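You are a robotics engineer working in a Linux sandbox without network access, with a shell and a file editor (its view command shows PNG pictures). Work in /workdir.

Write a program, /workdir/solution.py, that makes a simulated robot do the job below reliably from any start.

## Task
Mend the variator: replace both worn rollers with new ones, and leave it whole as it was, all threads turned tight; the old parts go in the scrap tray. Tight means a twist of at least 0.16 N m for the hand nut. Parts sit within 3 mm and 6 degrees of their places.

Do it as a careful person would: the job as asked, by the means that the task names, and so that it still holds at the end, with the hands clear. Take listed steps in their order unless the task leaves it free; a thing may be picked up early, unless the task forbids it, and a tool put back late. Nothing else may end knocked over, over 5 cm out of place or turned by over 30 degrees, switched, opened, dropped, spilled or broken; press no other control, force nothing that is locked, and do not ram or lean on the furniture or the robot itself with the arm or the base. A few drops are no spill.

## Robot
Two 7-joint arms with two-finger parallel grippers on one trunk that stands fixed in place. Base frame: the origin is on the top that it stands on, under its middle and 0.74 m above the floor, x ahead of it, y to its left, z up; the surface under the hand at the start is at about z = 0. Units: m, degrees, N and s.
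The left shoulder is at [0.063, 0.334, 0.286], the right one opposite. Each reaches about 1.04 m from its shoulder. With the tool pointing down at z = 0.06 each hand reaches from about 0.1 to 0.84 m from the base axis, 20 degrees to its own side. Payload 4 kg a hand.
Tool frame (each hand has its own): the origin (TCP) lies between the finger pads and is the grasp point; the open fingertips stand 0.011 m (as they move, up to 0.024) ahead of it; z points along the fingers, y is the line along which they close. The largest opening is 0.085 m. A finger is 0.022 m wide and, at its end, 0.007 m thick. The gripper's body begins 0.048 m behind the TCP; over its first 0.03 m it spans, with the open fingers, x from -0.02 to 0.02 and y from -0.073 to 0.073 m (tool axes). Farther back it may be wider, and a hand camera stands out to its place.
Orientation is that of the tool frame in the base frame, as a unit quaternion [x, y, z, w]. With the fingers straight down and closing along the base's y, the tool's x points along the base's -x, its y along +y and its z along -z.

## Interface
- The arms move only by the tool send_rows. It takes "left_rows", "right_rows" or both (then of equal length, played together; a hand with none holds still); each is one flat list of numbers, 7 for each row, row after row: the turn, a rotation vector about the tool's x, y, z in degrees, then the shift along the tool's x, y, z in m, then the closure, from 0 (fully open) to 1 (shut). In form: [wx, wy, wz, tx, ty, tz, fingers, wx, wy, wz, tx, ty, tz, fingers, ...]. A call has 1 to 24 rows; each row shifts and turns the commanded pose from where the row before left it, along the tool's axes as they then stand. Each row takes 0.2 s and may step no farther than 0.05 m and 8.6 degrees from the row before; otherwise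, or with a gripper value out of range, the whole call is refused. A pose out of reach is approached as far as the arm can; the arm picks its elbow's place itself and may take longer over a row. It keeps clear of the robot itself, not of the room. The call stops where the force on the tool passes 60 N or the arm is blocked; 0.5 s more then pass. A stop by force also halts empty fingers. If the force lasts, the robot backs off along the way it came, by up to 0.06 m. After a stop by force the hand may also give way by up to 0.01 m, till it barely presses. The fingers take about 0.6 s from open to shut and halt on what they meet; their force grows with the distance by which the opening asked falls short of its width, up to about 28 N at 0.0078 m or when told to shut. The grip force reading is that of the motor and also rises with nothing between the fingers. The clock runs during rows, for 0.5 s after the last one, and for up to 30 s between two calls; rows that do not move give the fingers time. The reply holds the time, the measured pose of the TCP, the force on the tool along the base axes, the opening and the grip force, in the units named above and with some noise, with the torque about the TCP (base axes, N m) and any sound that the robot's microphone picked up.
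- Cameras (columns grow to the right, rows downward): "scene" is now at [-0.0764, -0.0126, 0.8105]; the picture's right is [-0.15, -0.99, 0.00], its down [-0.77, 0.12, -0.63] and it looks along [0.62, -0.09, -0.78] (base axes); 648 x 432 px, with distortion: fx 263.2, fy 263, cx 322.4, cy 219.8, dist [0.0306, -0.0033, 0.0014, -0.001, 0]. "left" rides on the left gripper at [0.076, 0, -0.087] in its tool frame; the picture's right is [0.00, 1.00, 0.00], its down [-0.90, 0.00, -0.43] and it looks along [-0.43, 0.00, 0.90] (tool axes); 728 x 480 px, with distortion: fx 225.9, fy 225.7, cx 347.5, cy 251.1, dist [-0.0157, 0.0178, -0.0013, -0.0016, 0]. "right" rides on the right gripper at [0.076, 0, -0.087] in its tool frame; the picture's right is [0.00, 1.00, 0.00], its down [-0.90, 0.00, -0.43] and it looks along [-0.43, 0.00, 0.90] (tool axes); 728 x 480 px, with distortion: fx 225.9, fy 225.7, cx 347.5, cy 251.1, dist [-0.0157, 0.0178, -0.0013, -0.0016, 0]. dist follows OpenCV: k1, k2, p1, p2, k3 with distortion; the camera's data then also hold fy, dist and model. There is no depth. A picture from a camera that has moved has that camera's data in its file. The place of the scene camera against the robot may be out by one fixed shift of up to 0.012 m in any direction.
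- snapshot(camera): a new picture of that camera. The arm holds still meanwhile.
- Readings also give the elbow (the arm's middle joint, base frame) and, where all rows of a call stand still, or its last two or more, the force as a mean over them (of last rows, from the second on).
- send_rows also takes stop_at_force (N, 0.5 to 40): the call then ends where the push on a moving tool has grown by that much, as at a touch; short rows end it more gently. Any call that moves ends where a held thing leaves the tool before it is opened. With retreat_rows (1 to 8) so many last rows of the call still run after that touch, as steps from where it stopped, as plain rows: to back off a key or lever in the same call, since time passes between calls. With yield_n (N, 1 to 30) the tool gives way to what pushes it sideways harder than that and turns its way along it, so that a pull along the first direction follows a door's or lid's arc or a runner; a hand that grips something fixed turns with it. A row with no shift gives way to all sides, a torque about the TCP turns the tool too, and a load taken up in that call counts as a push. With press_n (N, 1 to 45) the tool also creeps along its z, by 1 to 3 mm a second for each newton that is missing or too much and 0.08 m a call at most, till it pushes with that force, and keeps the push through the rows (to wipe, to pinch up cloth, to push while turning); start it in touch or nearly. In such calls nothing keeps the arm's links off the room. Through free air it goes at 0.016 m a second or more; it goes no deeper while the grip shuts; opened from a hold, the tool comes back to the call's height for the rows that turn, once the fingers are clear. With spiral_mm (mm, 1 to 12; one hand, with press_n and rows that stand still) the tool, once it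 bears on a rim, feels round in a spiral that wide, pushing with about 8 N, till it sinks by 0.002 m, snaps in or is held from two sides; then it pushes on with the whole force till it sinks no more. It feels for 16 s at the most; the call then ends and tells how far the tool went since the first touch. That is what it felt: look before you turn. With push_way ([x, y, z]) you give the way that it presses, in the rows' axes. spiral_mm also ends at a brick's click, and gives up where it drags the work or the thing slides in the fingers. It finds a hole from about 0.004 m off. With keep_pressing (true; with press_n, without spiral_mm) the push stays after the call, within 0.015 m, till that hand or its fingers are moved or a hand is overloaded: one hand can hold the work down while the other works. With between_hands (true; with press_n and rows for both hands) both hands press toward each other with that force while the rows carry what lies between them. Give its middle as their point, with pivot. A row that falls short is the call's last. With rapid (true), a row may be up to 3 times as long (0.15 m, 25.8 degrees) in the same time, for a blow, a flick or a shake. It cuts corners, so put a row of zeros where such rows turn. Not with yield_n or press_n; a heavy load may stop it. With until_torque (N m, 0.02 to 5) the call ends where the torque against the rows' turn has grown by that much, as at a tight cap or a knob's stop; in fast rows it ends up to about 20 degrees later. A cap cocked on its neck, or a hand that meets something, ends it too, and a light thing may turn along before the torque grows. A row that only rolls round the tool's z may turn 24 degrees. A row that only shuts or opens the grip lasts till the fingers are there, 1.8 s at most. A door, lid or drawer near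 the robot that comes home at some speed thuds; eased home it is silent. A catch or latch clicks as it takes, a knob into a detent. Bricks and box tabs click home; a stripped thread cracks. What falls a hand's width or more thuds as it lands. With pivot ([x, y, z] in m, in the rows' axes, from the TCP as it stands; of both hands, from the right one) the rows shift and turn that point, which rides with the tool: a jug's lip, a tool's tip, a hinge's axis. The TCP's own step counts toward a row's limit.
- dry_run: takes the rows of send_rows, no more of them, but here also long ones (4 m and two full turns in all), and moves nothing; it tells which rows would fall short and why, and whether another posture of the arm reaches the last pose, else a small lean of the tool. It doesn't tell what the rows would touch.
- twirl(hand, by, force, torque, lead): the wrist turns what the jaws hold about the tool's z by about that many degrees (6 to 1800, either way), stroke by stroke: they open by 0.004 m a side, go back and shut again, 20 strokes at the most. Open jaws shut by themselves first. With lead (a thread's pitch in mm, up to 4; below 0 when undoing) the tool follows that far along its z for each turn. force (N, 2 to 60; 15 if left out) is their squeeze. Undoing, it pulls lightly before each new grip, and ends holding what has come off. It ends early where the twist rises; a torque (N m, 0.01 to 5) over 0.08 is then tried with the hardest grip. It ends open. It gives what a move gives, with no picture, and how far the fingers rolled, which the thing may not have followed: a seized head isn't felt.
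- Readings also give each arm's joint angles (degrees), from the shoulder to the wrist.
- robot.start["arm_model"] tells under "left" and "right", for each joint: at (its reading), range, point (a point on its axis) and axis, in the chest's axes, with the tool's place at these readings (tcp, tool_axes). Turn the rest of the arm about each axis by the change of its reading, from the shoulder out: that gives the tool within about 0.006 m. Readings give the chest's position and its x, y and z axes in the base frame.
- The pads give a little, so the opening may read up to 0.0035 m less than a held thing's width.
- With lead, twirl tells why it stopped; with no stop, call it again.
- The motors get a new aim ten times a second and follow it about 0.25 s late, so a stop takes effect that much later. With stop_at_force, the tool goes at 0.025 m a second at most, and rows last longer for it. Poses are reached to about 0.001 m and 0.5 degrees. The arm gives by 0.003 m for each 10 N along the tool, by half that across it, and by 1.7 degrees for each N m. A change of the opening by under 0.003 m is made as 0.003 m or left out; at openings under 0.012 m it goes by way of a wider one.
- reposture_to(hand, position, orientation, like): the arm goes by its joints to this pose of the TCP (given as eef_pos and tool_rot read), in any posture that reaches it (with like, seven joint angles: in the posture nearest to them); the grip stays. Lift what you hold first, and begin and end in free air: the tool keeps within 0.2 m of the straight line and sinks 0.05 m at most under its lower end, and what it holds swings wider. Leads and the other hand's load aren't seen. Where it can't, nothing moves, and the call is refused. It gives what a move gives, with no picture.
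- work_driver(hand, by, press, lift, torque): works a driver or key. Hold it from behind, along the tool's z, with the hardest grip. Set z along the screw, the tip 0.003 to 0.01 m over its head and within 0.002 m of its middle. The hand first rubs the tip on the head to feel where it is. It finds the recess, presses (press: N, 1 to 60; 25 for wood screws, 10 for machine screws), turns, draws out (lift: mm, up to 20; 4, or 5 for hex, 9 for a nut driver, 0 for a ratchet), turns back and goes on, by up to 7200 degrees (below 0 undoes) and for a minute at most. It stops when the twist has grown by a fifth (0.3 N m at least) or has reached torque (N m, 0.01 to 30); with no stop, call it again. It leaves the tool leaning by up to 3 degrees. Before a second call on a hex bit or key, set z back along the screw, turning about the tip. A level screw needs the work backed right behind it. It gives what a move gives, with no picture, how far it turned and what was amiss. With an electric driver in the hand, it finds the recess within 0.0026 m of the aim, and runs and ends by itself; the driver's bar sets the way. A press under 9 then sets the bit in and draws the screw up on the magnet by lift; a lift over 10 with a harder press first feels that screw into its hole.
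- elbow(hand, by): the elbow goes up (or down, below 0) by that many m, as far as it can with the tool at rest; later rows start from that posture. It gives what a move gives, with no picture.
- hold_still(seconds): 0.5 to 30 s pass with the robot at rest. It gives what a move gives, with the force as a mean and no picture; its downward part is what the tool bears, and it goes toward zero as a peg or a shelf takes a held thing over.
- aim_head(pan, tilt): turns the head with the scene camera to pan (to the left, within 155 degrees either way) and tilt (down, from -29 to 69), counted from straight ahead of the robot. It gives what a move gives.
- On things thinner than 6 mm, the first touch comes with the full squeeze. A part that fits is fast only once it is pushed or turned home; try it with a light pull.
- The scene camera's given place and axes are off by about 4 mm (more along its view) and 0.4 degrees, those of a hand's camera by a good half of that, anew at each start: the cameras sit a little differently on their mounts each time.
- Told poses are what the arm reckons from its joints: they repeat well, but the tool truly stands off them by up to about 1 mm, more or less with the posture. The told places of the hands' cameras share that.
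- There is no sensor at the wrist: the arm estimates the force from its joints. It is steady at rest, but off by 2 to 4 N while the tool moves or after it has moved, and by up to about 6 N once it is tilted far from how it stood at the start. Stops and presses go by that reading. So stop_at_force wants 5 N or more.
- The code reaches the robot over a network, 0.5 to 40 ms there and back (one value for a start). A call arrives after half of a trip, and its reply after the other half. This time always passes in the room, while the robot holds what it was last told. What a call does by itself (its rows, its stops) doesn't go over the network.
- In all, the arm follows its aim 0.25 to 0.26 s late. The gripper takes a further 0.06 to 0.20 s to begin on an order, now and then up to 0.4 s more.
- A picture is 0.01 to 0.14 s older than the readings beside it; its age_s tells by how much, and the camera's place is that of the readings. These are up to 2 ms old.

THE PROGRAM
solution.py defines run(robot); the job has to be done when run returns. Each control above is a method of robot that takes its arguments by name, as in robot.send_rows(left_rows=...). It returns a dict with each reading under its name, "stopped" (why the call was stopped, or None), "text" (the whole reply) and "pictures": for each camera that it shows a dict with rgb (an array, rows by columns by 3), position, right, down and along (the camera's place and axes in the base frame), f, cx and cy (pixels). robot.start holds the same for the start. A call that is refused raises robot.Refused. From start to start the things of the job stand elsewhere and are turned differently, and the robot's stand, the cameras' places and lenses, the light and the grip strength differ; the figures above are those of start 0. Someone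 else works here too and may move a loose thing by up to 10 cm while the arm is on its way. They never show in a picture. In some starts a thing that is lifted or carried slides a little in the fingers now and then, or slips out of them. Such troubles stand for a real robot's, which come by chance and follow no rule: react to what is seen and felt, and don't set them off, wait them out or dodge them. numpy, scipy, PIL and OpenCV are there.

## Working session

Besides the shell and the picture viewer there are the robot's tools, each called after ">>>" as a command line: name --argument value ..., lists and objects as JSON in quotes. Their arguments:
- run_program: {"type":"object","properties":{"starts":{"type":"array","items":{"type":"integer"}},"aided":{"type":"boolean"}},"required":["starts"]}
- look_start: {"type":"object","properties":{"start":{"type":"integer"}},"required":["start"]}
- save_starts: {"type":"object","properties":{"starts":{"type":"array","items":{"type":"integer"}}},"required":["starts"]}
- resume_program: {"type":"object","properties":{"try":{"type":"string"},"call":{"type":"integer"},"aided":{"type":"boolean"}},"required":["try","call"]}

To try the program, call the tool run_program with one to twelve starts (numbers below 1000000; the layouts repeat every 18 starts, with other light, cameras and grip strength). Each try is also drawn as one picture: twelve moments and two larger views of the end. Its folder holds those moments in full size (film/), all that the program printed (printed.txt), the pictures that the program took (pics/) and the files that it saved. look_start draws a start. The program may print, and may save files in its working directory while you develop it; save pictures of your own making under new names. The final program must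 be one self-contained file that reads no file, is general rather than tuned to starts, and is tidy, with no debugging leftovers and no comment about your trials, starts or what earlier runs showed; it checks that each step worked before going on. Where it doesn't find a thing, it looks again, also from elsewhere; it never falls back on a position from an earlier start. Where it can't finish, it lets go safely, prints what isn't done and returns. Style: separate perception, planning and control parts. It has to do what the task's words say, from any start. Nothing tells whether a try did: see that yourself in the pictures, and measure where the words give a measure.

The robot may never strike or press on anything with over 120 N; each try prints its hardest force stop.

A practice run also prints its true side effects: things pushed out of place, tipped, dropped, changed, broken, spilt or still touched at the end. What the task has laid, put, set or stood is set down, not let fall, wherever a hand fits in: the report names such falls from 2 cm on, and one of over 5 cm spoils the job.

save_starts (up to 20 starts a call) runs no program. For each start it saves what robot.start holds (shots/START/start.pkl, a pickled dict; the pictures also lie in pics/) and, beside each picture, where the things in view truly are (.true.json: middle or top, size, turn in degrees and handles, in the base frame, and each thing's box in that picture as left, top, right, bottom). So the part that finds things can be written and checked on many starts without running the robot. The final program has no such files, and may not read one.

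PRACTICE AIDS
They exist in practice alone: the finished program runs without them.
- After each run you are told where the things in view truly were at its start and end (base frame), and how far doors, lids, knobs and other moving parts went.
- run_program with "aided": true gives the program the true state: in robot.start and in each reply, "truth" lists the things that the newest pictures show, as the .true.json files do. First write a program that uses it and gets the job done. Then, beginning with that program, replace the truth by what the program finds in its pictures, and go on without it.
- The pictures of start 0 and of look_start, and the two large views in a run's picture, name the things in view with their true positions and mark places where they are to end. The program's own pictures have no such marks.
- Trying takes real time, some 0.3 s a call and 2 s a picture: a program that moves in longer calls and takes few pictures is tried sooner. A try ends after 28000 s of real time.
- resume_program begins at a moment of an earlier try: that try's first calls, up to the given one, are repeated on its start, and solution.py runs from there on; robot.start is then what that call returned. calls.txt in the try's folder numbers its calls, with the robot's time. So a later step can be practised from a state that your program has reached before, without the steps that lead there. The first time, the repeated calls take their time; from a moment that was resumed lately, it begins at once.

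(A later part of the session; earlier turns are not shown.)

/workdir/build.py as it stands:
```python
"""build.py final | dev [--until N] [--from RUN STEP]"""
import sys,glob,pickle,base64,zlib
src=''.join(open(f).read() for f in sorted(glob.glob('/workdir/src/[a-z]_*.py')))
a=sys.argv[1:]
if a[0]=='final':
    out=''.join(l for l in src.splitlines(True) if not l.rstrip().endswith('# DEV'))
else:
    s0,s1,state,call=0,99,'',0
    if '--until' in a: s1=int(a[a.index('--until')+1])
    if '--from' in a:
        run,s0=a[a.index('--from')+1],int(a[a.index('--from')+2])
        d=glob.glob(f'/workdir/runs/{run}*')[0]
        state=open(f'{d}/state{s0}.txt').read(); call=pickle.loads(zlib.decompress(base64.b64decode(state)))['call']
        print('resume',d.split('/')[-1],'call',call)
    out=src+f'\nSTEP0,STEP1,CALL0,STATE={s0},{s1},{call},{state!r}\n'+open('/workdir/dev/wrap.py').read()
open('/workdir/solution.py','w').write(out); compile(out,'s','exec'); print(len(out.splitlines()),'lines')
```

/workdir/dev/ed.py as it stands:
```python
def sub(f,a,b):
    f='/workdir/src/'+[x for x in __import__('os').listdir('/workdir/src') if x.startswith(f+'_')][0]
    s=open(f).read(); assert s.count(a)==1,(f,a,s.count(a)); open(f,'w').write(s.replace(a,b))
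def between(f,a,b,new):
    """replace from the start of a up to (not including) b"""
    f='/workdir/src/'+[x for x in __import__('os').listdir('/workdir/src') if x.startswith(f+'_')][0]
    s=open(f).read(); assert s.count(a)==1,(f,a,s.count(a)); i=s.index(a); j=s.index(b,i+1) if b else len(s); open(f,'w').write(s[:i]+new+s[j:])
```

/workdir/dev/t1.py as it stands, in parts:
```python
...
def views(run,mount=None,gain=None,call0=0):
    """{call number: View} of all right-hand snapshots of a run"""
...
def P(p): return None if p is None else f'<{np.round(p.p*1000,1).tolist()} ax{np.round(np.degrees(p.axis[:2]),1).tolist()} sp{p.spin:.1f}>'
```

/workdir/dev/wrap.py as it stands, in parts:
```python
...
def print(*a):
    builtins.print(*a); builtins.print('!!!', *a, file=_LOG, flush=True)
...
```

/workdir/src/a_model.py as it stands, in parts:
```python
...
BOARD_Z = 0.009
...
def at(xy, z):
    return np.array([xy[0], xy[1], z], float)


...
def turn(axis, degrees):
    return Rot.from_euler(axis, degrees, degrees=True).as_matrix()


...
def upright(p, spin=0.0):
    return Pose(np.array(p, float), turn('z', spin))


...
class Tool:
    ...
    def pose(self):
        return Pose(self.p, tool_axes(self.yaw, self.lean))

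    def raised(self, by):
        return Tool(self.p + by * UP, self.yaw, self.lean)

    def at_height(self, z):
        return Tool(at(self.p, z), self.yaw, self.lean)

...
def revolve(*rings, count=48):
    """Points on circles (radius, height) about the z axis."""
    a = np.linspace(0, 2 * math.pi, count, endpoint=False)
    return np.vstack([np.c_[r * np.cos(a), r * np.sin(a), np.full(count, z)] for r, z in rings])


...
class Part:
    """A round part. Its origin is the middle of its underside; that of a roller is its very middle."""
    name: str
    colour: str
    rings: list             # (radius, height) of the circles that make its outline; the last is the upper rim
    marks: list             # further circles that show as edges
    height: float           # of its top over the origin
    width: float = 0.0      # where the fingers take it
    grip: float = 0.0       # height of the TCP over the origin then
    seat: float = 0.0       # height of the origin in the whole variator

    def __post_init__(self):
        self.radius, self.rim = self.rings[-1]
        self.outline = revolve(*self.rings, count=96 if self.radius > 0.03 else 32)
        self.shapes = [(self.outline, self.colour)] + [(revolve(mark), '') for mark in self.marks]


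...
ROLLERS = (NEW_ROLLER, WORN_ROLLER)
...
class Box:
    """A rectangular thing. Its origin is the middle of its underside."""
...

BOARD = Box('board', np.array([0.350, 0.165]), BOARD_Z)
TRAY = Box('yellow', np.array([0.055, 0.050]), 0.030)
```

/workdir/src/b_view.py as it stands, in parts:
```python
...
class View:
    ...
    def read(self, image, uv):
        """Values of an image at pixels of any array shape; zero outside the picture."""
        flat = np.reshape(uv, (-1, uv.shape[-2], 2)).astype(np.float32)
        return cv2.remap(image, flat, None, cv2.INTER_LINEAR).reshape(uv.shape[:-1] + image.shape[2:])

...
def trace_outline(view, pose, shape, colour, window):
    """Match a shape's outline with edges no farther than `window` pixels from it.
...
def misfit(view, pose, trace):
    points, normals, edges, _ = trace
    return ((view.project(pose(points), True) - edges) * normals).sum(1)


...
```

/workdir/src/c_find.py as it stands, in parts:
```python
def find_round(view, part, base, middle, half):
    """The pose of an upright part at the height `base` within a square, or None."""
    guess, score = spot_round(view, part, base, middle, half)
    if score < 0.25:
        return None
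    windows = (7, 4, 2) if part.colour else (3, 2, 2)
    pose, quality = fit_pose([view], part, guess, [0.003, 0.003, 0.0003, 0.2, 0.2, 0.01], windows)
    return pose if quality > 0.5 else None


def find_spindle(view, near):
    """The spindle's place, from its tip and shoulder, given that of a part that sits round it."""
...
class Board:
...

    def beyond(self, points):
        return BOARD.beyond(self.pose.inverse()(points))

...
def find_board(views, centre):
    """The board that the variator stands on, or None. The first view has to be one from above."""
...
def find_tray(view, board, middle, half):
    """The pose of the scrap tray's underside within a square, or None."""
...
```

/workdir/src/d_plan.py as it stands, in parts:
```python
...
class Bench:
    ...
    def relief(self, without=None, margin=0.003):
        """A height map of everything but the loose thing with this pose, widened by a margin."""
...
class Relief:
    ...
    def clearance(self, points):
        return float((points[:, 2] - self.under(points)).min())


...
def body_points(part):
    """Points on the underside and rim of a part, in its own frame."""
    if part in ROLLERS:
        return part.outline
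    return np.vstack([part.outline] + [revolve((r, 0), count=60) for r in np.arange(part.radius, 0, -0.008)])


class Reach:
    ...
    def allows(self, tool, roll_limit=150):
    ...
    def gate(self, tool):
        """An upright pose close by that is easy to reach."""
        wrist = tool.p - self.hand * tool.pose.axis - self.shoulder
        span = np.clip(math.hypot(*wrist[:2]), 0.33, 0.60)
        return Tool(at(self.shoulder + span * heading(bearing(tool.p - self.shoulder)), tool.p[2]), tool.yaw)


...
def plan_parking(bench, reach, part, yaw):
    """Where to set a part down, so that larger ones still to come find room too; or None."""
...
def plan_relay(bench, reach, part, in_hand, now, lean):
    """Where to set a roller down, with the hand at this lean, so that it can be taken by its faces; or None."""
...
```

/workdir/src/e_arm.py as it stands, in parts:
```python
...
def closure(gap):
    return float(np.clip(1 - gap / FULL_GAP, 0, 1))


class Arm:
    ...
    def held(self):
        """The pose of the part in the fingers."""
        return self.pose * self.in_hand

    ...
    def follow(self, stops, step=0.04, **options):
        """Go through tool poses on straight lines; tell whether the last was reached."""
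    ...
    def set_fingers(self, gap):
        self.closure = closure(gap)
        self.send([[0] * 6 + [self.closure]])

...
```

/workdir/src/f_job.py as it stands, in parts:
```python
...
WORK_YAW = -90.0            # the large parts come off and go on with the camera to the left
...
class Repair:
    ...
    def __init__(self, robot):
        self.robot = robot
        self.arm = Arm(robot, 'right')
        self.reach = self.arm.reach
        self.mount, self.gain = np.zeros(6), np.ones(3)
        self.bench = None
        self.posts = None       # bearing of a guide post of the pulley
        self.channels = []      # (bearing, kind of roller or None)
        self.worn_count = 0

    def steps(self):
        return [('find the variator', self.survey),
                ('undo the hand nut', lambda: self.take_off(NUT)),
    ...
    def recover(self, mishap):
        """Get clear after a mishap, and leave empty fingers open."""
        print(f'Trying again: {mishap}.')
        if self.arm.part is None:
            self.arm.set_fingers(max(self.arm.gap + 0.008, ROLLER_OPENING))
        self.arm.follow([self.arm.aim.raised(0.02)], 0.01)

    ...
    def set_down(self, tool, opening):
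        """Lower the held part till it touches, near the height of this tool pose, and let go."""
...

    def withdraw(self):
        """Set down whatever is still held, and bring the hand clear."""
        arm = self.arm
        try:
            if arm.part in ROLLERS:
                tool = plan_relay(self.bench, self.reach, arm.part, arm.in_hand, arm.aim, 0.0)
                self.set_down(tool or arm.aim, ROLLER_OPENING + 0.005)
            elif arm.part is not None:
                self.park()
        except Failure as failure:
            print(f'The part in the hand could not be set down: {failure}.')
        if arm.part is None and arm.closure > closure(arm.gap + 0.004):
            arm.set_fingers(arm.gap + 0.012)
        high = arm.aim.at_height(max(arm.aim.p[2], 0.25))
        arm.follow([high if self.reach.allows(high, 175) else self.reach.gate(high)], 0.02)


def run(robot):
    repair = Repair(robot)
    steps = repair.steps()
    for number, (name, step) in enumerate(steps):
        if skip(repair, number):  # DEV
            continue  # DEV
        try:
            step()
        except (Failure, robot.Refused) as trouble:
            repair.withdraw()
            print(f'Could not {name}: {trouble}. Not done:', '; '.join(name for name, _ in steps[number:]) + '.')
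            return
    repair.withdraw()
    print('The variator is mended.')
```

View /workdir/v1.png

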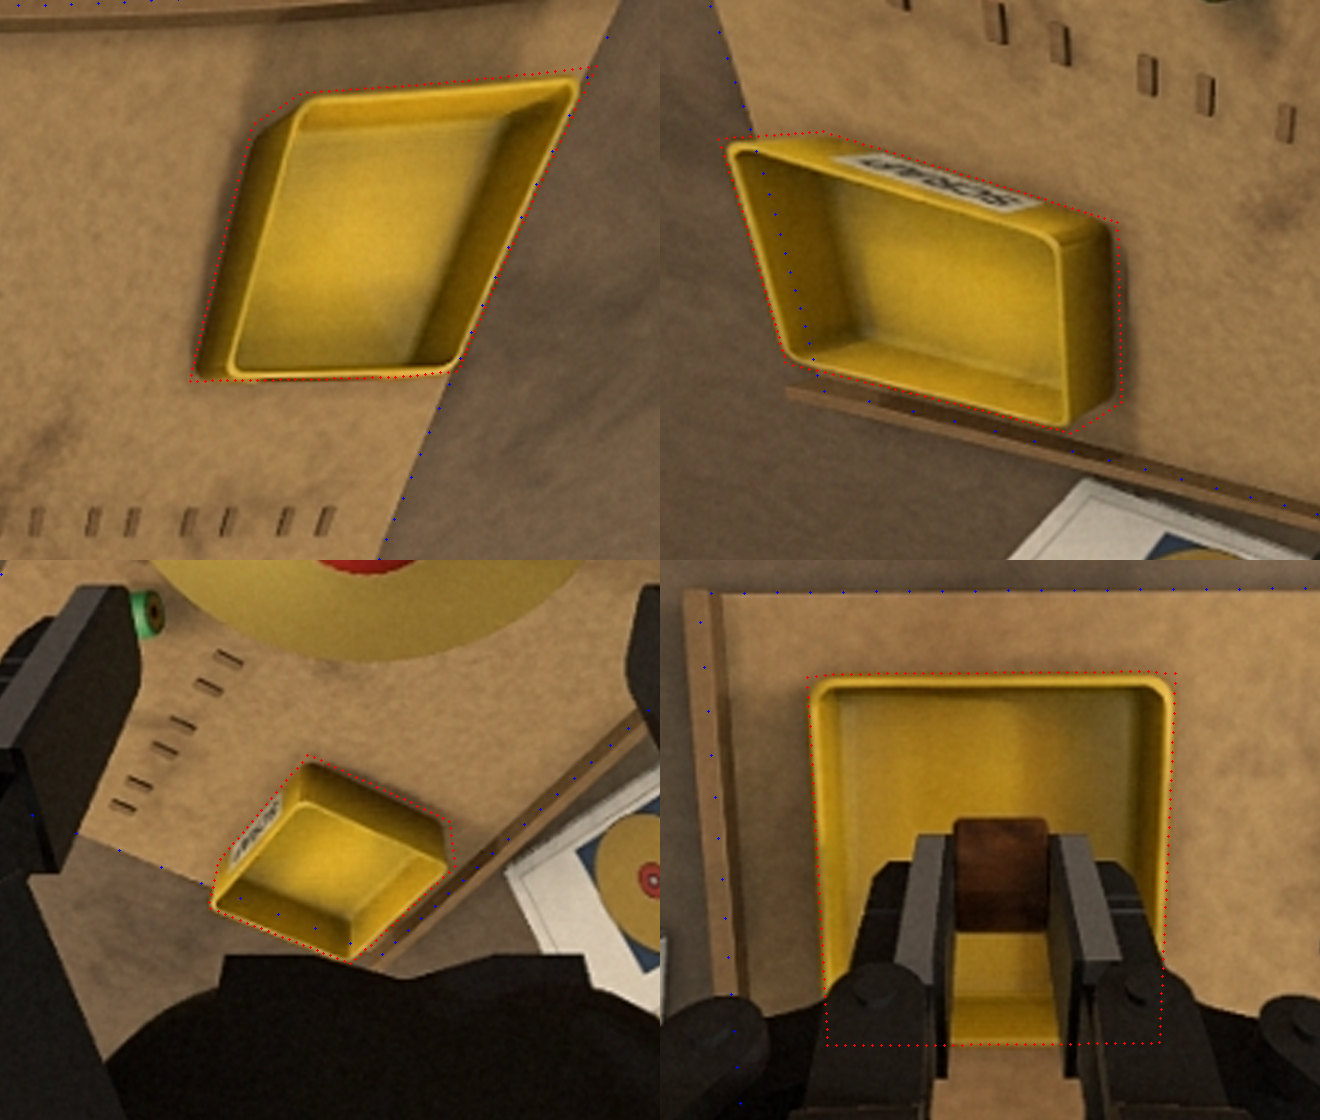

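```bash
cd /workdir; cat > /tmp/a.py <<'EOF'
exec(open('/workdir/dev/t1.py').read())
V=views('013')
vs=[V[k] for k in (3,7,9,11,40,77,79,81)]
def shape(x):
    hx,hy,tap,h=x[:4]; rc=0.006
    a=np.radians(np.arange(0,360,22.5)+11.25)
    pts=[]
    for z,t in ((0,tap),(h,0)):
        pts+= [(np.sign(np.cos(q))*(hx-t-rc)+rc*np.cos(q),np.sign(np.sin(q))*(hy-t-rc)+rc*np.sin(q),z) for q in a]
    return np.array(pts)
def q(x):
    s=shape(x); pose=upright((x[4],x[5],0.009)); out=[]
    for v in vs:
        tr=trace_outline(v,pose,s,'yellow',3); out.append(np.minimum(np.abs(misfit(v,pose,tr)),2).mean())
    return out
from scipy.optimize import minimize
x0=np.array([0.054,0.049,0.002,0.03,0.7895,-0.0795])
r=minimize(lambda d:np.mean(q(x0+d*1e-3)),np.zeros(6),method='Nelder-Mead',options=dict(initial_simplex=np.vstack([np.zeros(6),np.eye(6)]),maxfev=400))
print((x0+r.x*1e-3)*1000,np.round(q(x0+r.x*1e-3),2))
EOF
python /tmp/a.py
```

```text
[ 54.81  50.03   1.25  29.61 789.51 -80.09] [0.51 0.43 0.55 0.64 0.78 0.55 0.54 0.8 ]
```

```bash
cd /workdir; python - <<'EOF'
exec(open('dev/ed.py').read())
between('a',"    height: float\n\n    def __post_init__(self):\n        x, y","    def beyond(",'''    height: float
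    rounding: float = 0.0   # radius of its corners ...
    taper: float = 0.0      # ... and by how much it is smaller below

    def __post_init__(self):
        arcs = revolve((self.rounding - self.taper, 0), (self.rounding, self.height), count=16) @ turn('z', 11.25)
        self.shapes = [(arcs + np.sign(arcs) * at(self.half - self.rounding, 0), self.colour)]

''')
sub('a',"Box('board', np.array([0.350, 0.165]), BOARD_Z)","Box('board', np.array([0.350, 0.165]), BOARD_Z, 0.001)")
sub('a',"Box('yellow', np.array([0.055, 0.050]), 0.030)","Box('yellow', np.array([0.055, 0.050]), 0.030, 0.006, 0.0013)")
sub('a',"    rounding: float = 0.0   # radius","    rounding: float         # radius")
sub('c',"return pose if quality > 0.5 else None\n\n\ndef fit_roller","return pose if quality > 0.45 else None\n\n\ndef fit_roller")
EOF
cat > /tmp/a.py <<'EOF'
exec(open('/workdir/dev/t1.py').read())
import time
def log(*a): print('   ',*[round(x,2) if isinstance(x,float) else x for x in a],end=' ')
V=views('013')
t=time.time(); b=find_board([V[k] for k in (3,5,7,9)],(0.519,-0.229)); print(P(b.pose),b.leaflet,len(b.rails),time.time()-t)
for k in V:
    t=time.time(); print(k,P(find_tray(V[k],b,b.pose.p,0.35)),round(time.time()-t,2))
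EOF
python /tmp/a.py
```

```text
    board score 0.75     paper [np.int64(0), np.int64(0), np.int64(1179), np.int64(0)] <[518.4, -154.1, -0.0] ax[0.0, -0.0] sp-0.2> [0. 1. 0.] 543 0.748504638671875
    tray score 0.85 0.95 3 <[789.0, -80.9, 8.8] ax[0.0, 0.0] sp-0.3> 0.34
5 None 0.32
    tray score 0.65 0.8 7 <[790.0, -80.2, 8.6] ax[0.1, 0.0] sp-0.4> 0.35
    tray score 0.76 0.74 9 <[790.7, -80.2, 9.0] ax[0.0, 0.0] sp-0.8> 0.34
    tray score 0.78 0.63 11 <[785.3, -68.9, 9.1] ax[0.0, -0.0] sp92.4> 0.32
    tray score 0.92 0.61 40 <[784.8, -73.1, 9.0] ax[0.0, 0.0] sp89.8> 0.34
    tray score 0.93 0.66 50 <[790.0, -78.4, 9.0] ax[0.0, -0.0] sp-0.0> 0.33
    tray score 0.94 0.59 60 <[790.0, -78.9, 9.0] ax[0.0, 0.0] sp-0.7> 0.34
70 None 0.33
    tray score 0.93 0.94 77 <[789.3, -79.4, 9.0] ax[0.0, 0.0] sp-0.4> 0.34
    tray score 0.98 0.97 79 <[791.6, -80.1, 8.9] ax[-0.0, 0.0] sp-0.1> 0.36
    tray score 0.81 0.59 81 <[788.4, -80.2, 9.0] ax[0.0, -0.0] sp-0.4> 0.36
83 None 0.32
85 None 0.32
87 None 0.32
    tray score 0.59 0.19 89 None 0.34
    tray score 0.64 0.2 91 None 0.34
```

```bash
cd /workdir; python - <<'EOF'
exec(open('dev/ed.py').read())
sub('f',"""        self.posts = None       # bearing of a guide post of the pulley
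""","""        self.pulley = None      # the middle of the open pulley, which has some play on the spindle
        self.posts = None       # bearing of one of its guide posts
""")
sub('f',"""        self.worn_count = 0

""","""        self.worn_count = 0
        self.attempt = 0

""")
between('f',"    def withdraw(","def run(",'''    def lay_aside(self):
        """Set the held part down where there is room, else on whatever lies straight below."""
        arm = self.arm
        if arm.part in ROLLERS:
            tool = plan_relay(self.bench, self.reach, arm.part, arm.in_hand, arm.aim, 0.0)
        else:
            tool = plan_parking(self.bench, self.reach, arm.part, WORK_YAW)
        if tool is None:
            tool = arm.aim.raised(-self.bench.relief().clearance(arm.held(body_points(arm.part))))
        self.set_down(tool, arm.width + 0.012)

    def withdraw(self):
        """Set down whatever is still held, and bring the hand clear."""
        arm = self.arm
        for _ in range(3):
            try:
                if arm.part is not None:
                    self.lay_aside()
            except Mishap as mishap:
                self.recover(mishap)
        if arm.part is None and arm.closure > closure(arm.gap + 0.004):
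            arm.set_fingers(arm.gap + 0.012)
        high = arm.aim.at_height(max(arm.aim.p[2], 0.25))
        arm.follow([high if self.reach.allows(high, 175) else self.reach.gate(high)], 0.02)


''')
EOF
python build.py dev
```

```text
1922 lines
```

>>> run_program --starts '[0,1]' --aided true

```text
start 0: the program ran to its end; ended at 426 s after 229 calls; force stops 0; side effects: none; picture: runs/014_start0/film.png
truly, at the start (base frame, m): fan pulley middle [0.52, -0.23, 0.053], turned 0.0 degrees; sliding pulley middle [0.52, -0.23, 0.089], turned 0.0 degrees; variator roller middle [0.691, -0.253, 0.02], turned 44.0 degrees; variator roller middle [0.614, -0.189, 0.02], turned -89.0 degrees; dust cover middle [0.52, -0.23, 0.116], turned 0.0 degrees; clamp washer middle [0.52, -0.23, 0.14], turned 0.0 degrees; hand nut middle [0.52, -0.23, 0.152], turned 0.0 degrees; scrap top [0.79, -0.08, 0.013], turned 0.0 degrees; variator leaflet middle [0.563, 0.157, 0.133], turned -9.0 degrees; variator board middle [0.52, -0.155, 0.011], turned 0.0 degrees; variator stand middle [0.52, -0.23, 0.082], turned 0.0 degrees
truly, at the end (base frame, m): fan pulley middle [0.519, -0.229, 0.053], turned 1.0 degrees; sliding pulley middle [0.519, -0.229, 0.089], turned 1.0 degrees; variator roller middle [0.537, -0.196, 0.094], turned 61.0 degrees; variator roller middle [0.501, -0.262, 0.094], turned 61.0 degrees; dust cover middle [0.52, -0.229, 0.116], turned 0.0 degrees; clamp washer middle [0.52, -0.229, 0.14], turned 0.0 degrees; hand nut middle [0.52, -0.229, 0.152], turned 78.0 degrees; worn roller middle [0.813, -0.079, 0.025], turned 0.0 degrees; worn roller middle [0.777, -0.079, 0.025], turned -179.0 degrees; scrap top [0.79, -0.08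, 0.013], turned 0.0 degrees; variator leaflet middle [0.563, 0.157, 0.133], turned -9.0 degrees; scrap tray middle [0.79, -0.08, 0.024], turned 0.0 degrees; variator board middle [0.52, -0.155, 0.011], turned 0.0 degrees; variator stand middle [0.52, -0.229, 0.082], turned 0.0 degrees
Trying again: the hand nut did not meet the spindle.
Trying again: the hand nut did not meet the spindle.
The variator is mended.

start 1: the program ran to its end; ended at 136 s after 52 calls; force stops 0; side effects: none; picture: runs/014_start1/film.png
truly, at the start (base frame, m): fan pulley middle [0.52, -0.23, 0.053], turned 0.0 degrees; sliding pulley middle [0.52, -0.23, 0.089], turned 0.0 degrees; variator roller middle [0.444, -0.349, 0.009], turned -33.0 degrees; variator roller middle [0.698, -0.306, 0.021], turned -115.0 degrees; dust cover middle [0.52, -0.23, 0.116], turned 0.0 degrees; clamp washer middle [0.52, -0.23, 0.14], turned 0.0 degrees; hand nut middle [0.52, -0.23, 0.152], turned 0.0 degrees; scrap top [0.79, -0.08, 0.013], turned 0.0 degrees; variator leaflet middle [0.607, 0.155, 0.133], turned 1.0 degrees; variator board middle [0.52, -0.155, 0.011], turned 0.0 degrees; variator stand middle [0.52, -0.23, 0.082], turned 0.0 degrees
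truly, at the end (base frame, m): fan pulley middle [0.52, -0.23, 0.053], turned 0.0 degrees; sliding pulley middle [0.52, -0.23, 0.089], turned 0.0 degrees; variator roller middle [0.444, -0.349, 0.009], turned -33.0 degrees; variator roller middle [0.699, -0.304, 0.02], turned -115.0 degrees; dust cover middle [0.52, -0.23, 0.116], turned 0.0 degrees; clamp washer middle [0.52, -0.23, 0.14], turned 0.0 degrees; hand nut middle [0.629, -0.123, 0.018], turned -3.0 degrees; scrap top [0.79, -0.08, 0.013], turned 0.0 degrees; variator stand middle [0.52, -0.23, 0.082], turned 0.0 degrees; variator board middle [0.52, -0.155, 0.011], turned 0.0 degrees; variator leaflet middle [0.607, 0.155, 0.133], turned 1.0 degrees; scrap tray middle [0.79, -0.08, 0.024], turned 0.0 degrees
Could not take the washer off: there is no room for the washer. Not done: take the washer off; take the dust cover off; take the ramp plate off; put the worn rollers in the scrap tray; fit the new rollers; put the ramp plate on; put the dust cover on; put the washer on; screw the hand nut tight; check the whole.
```

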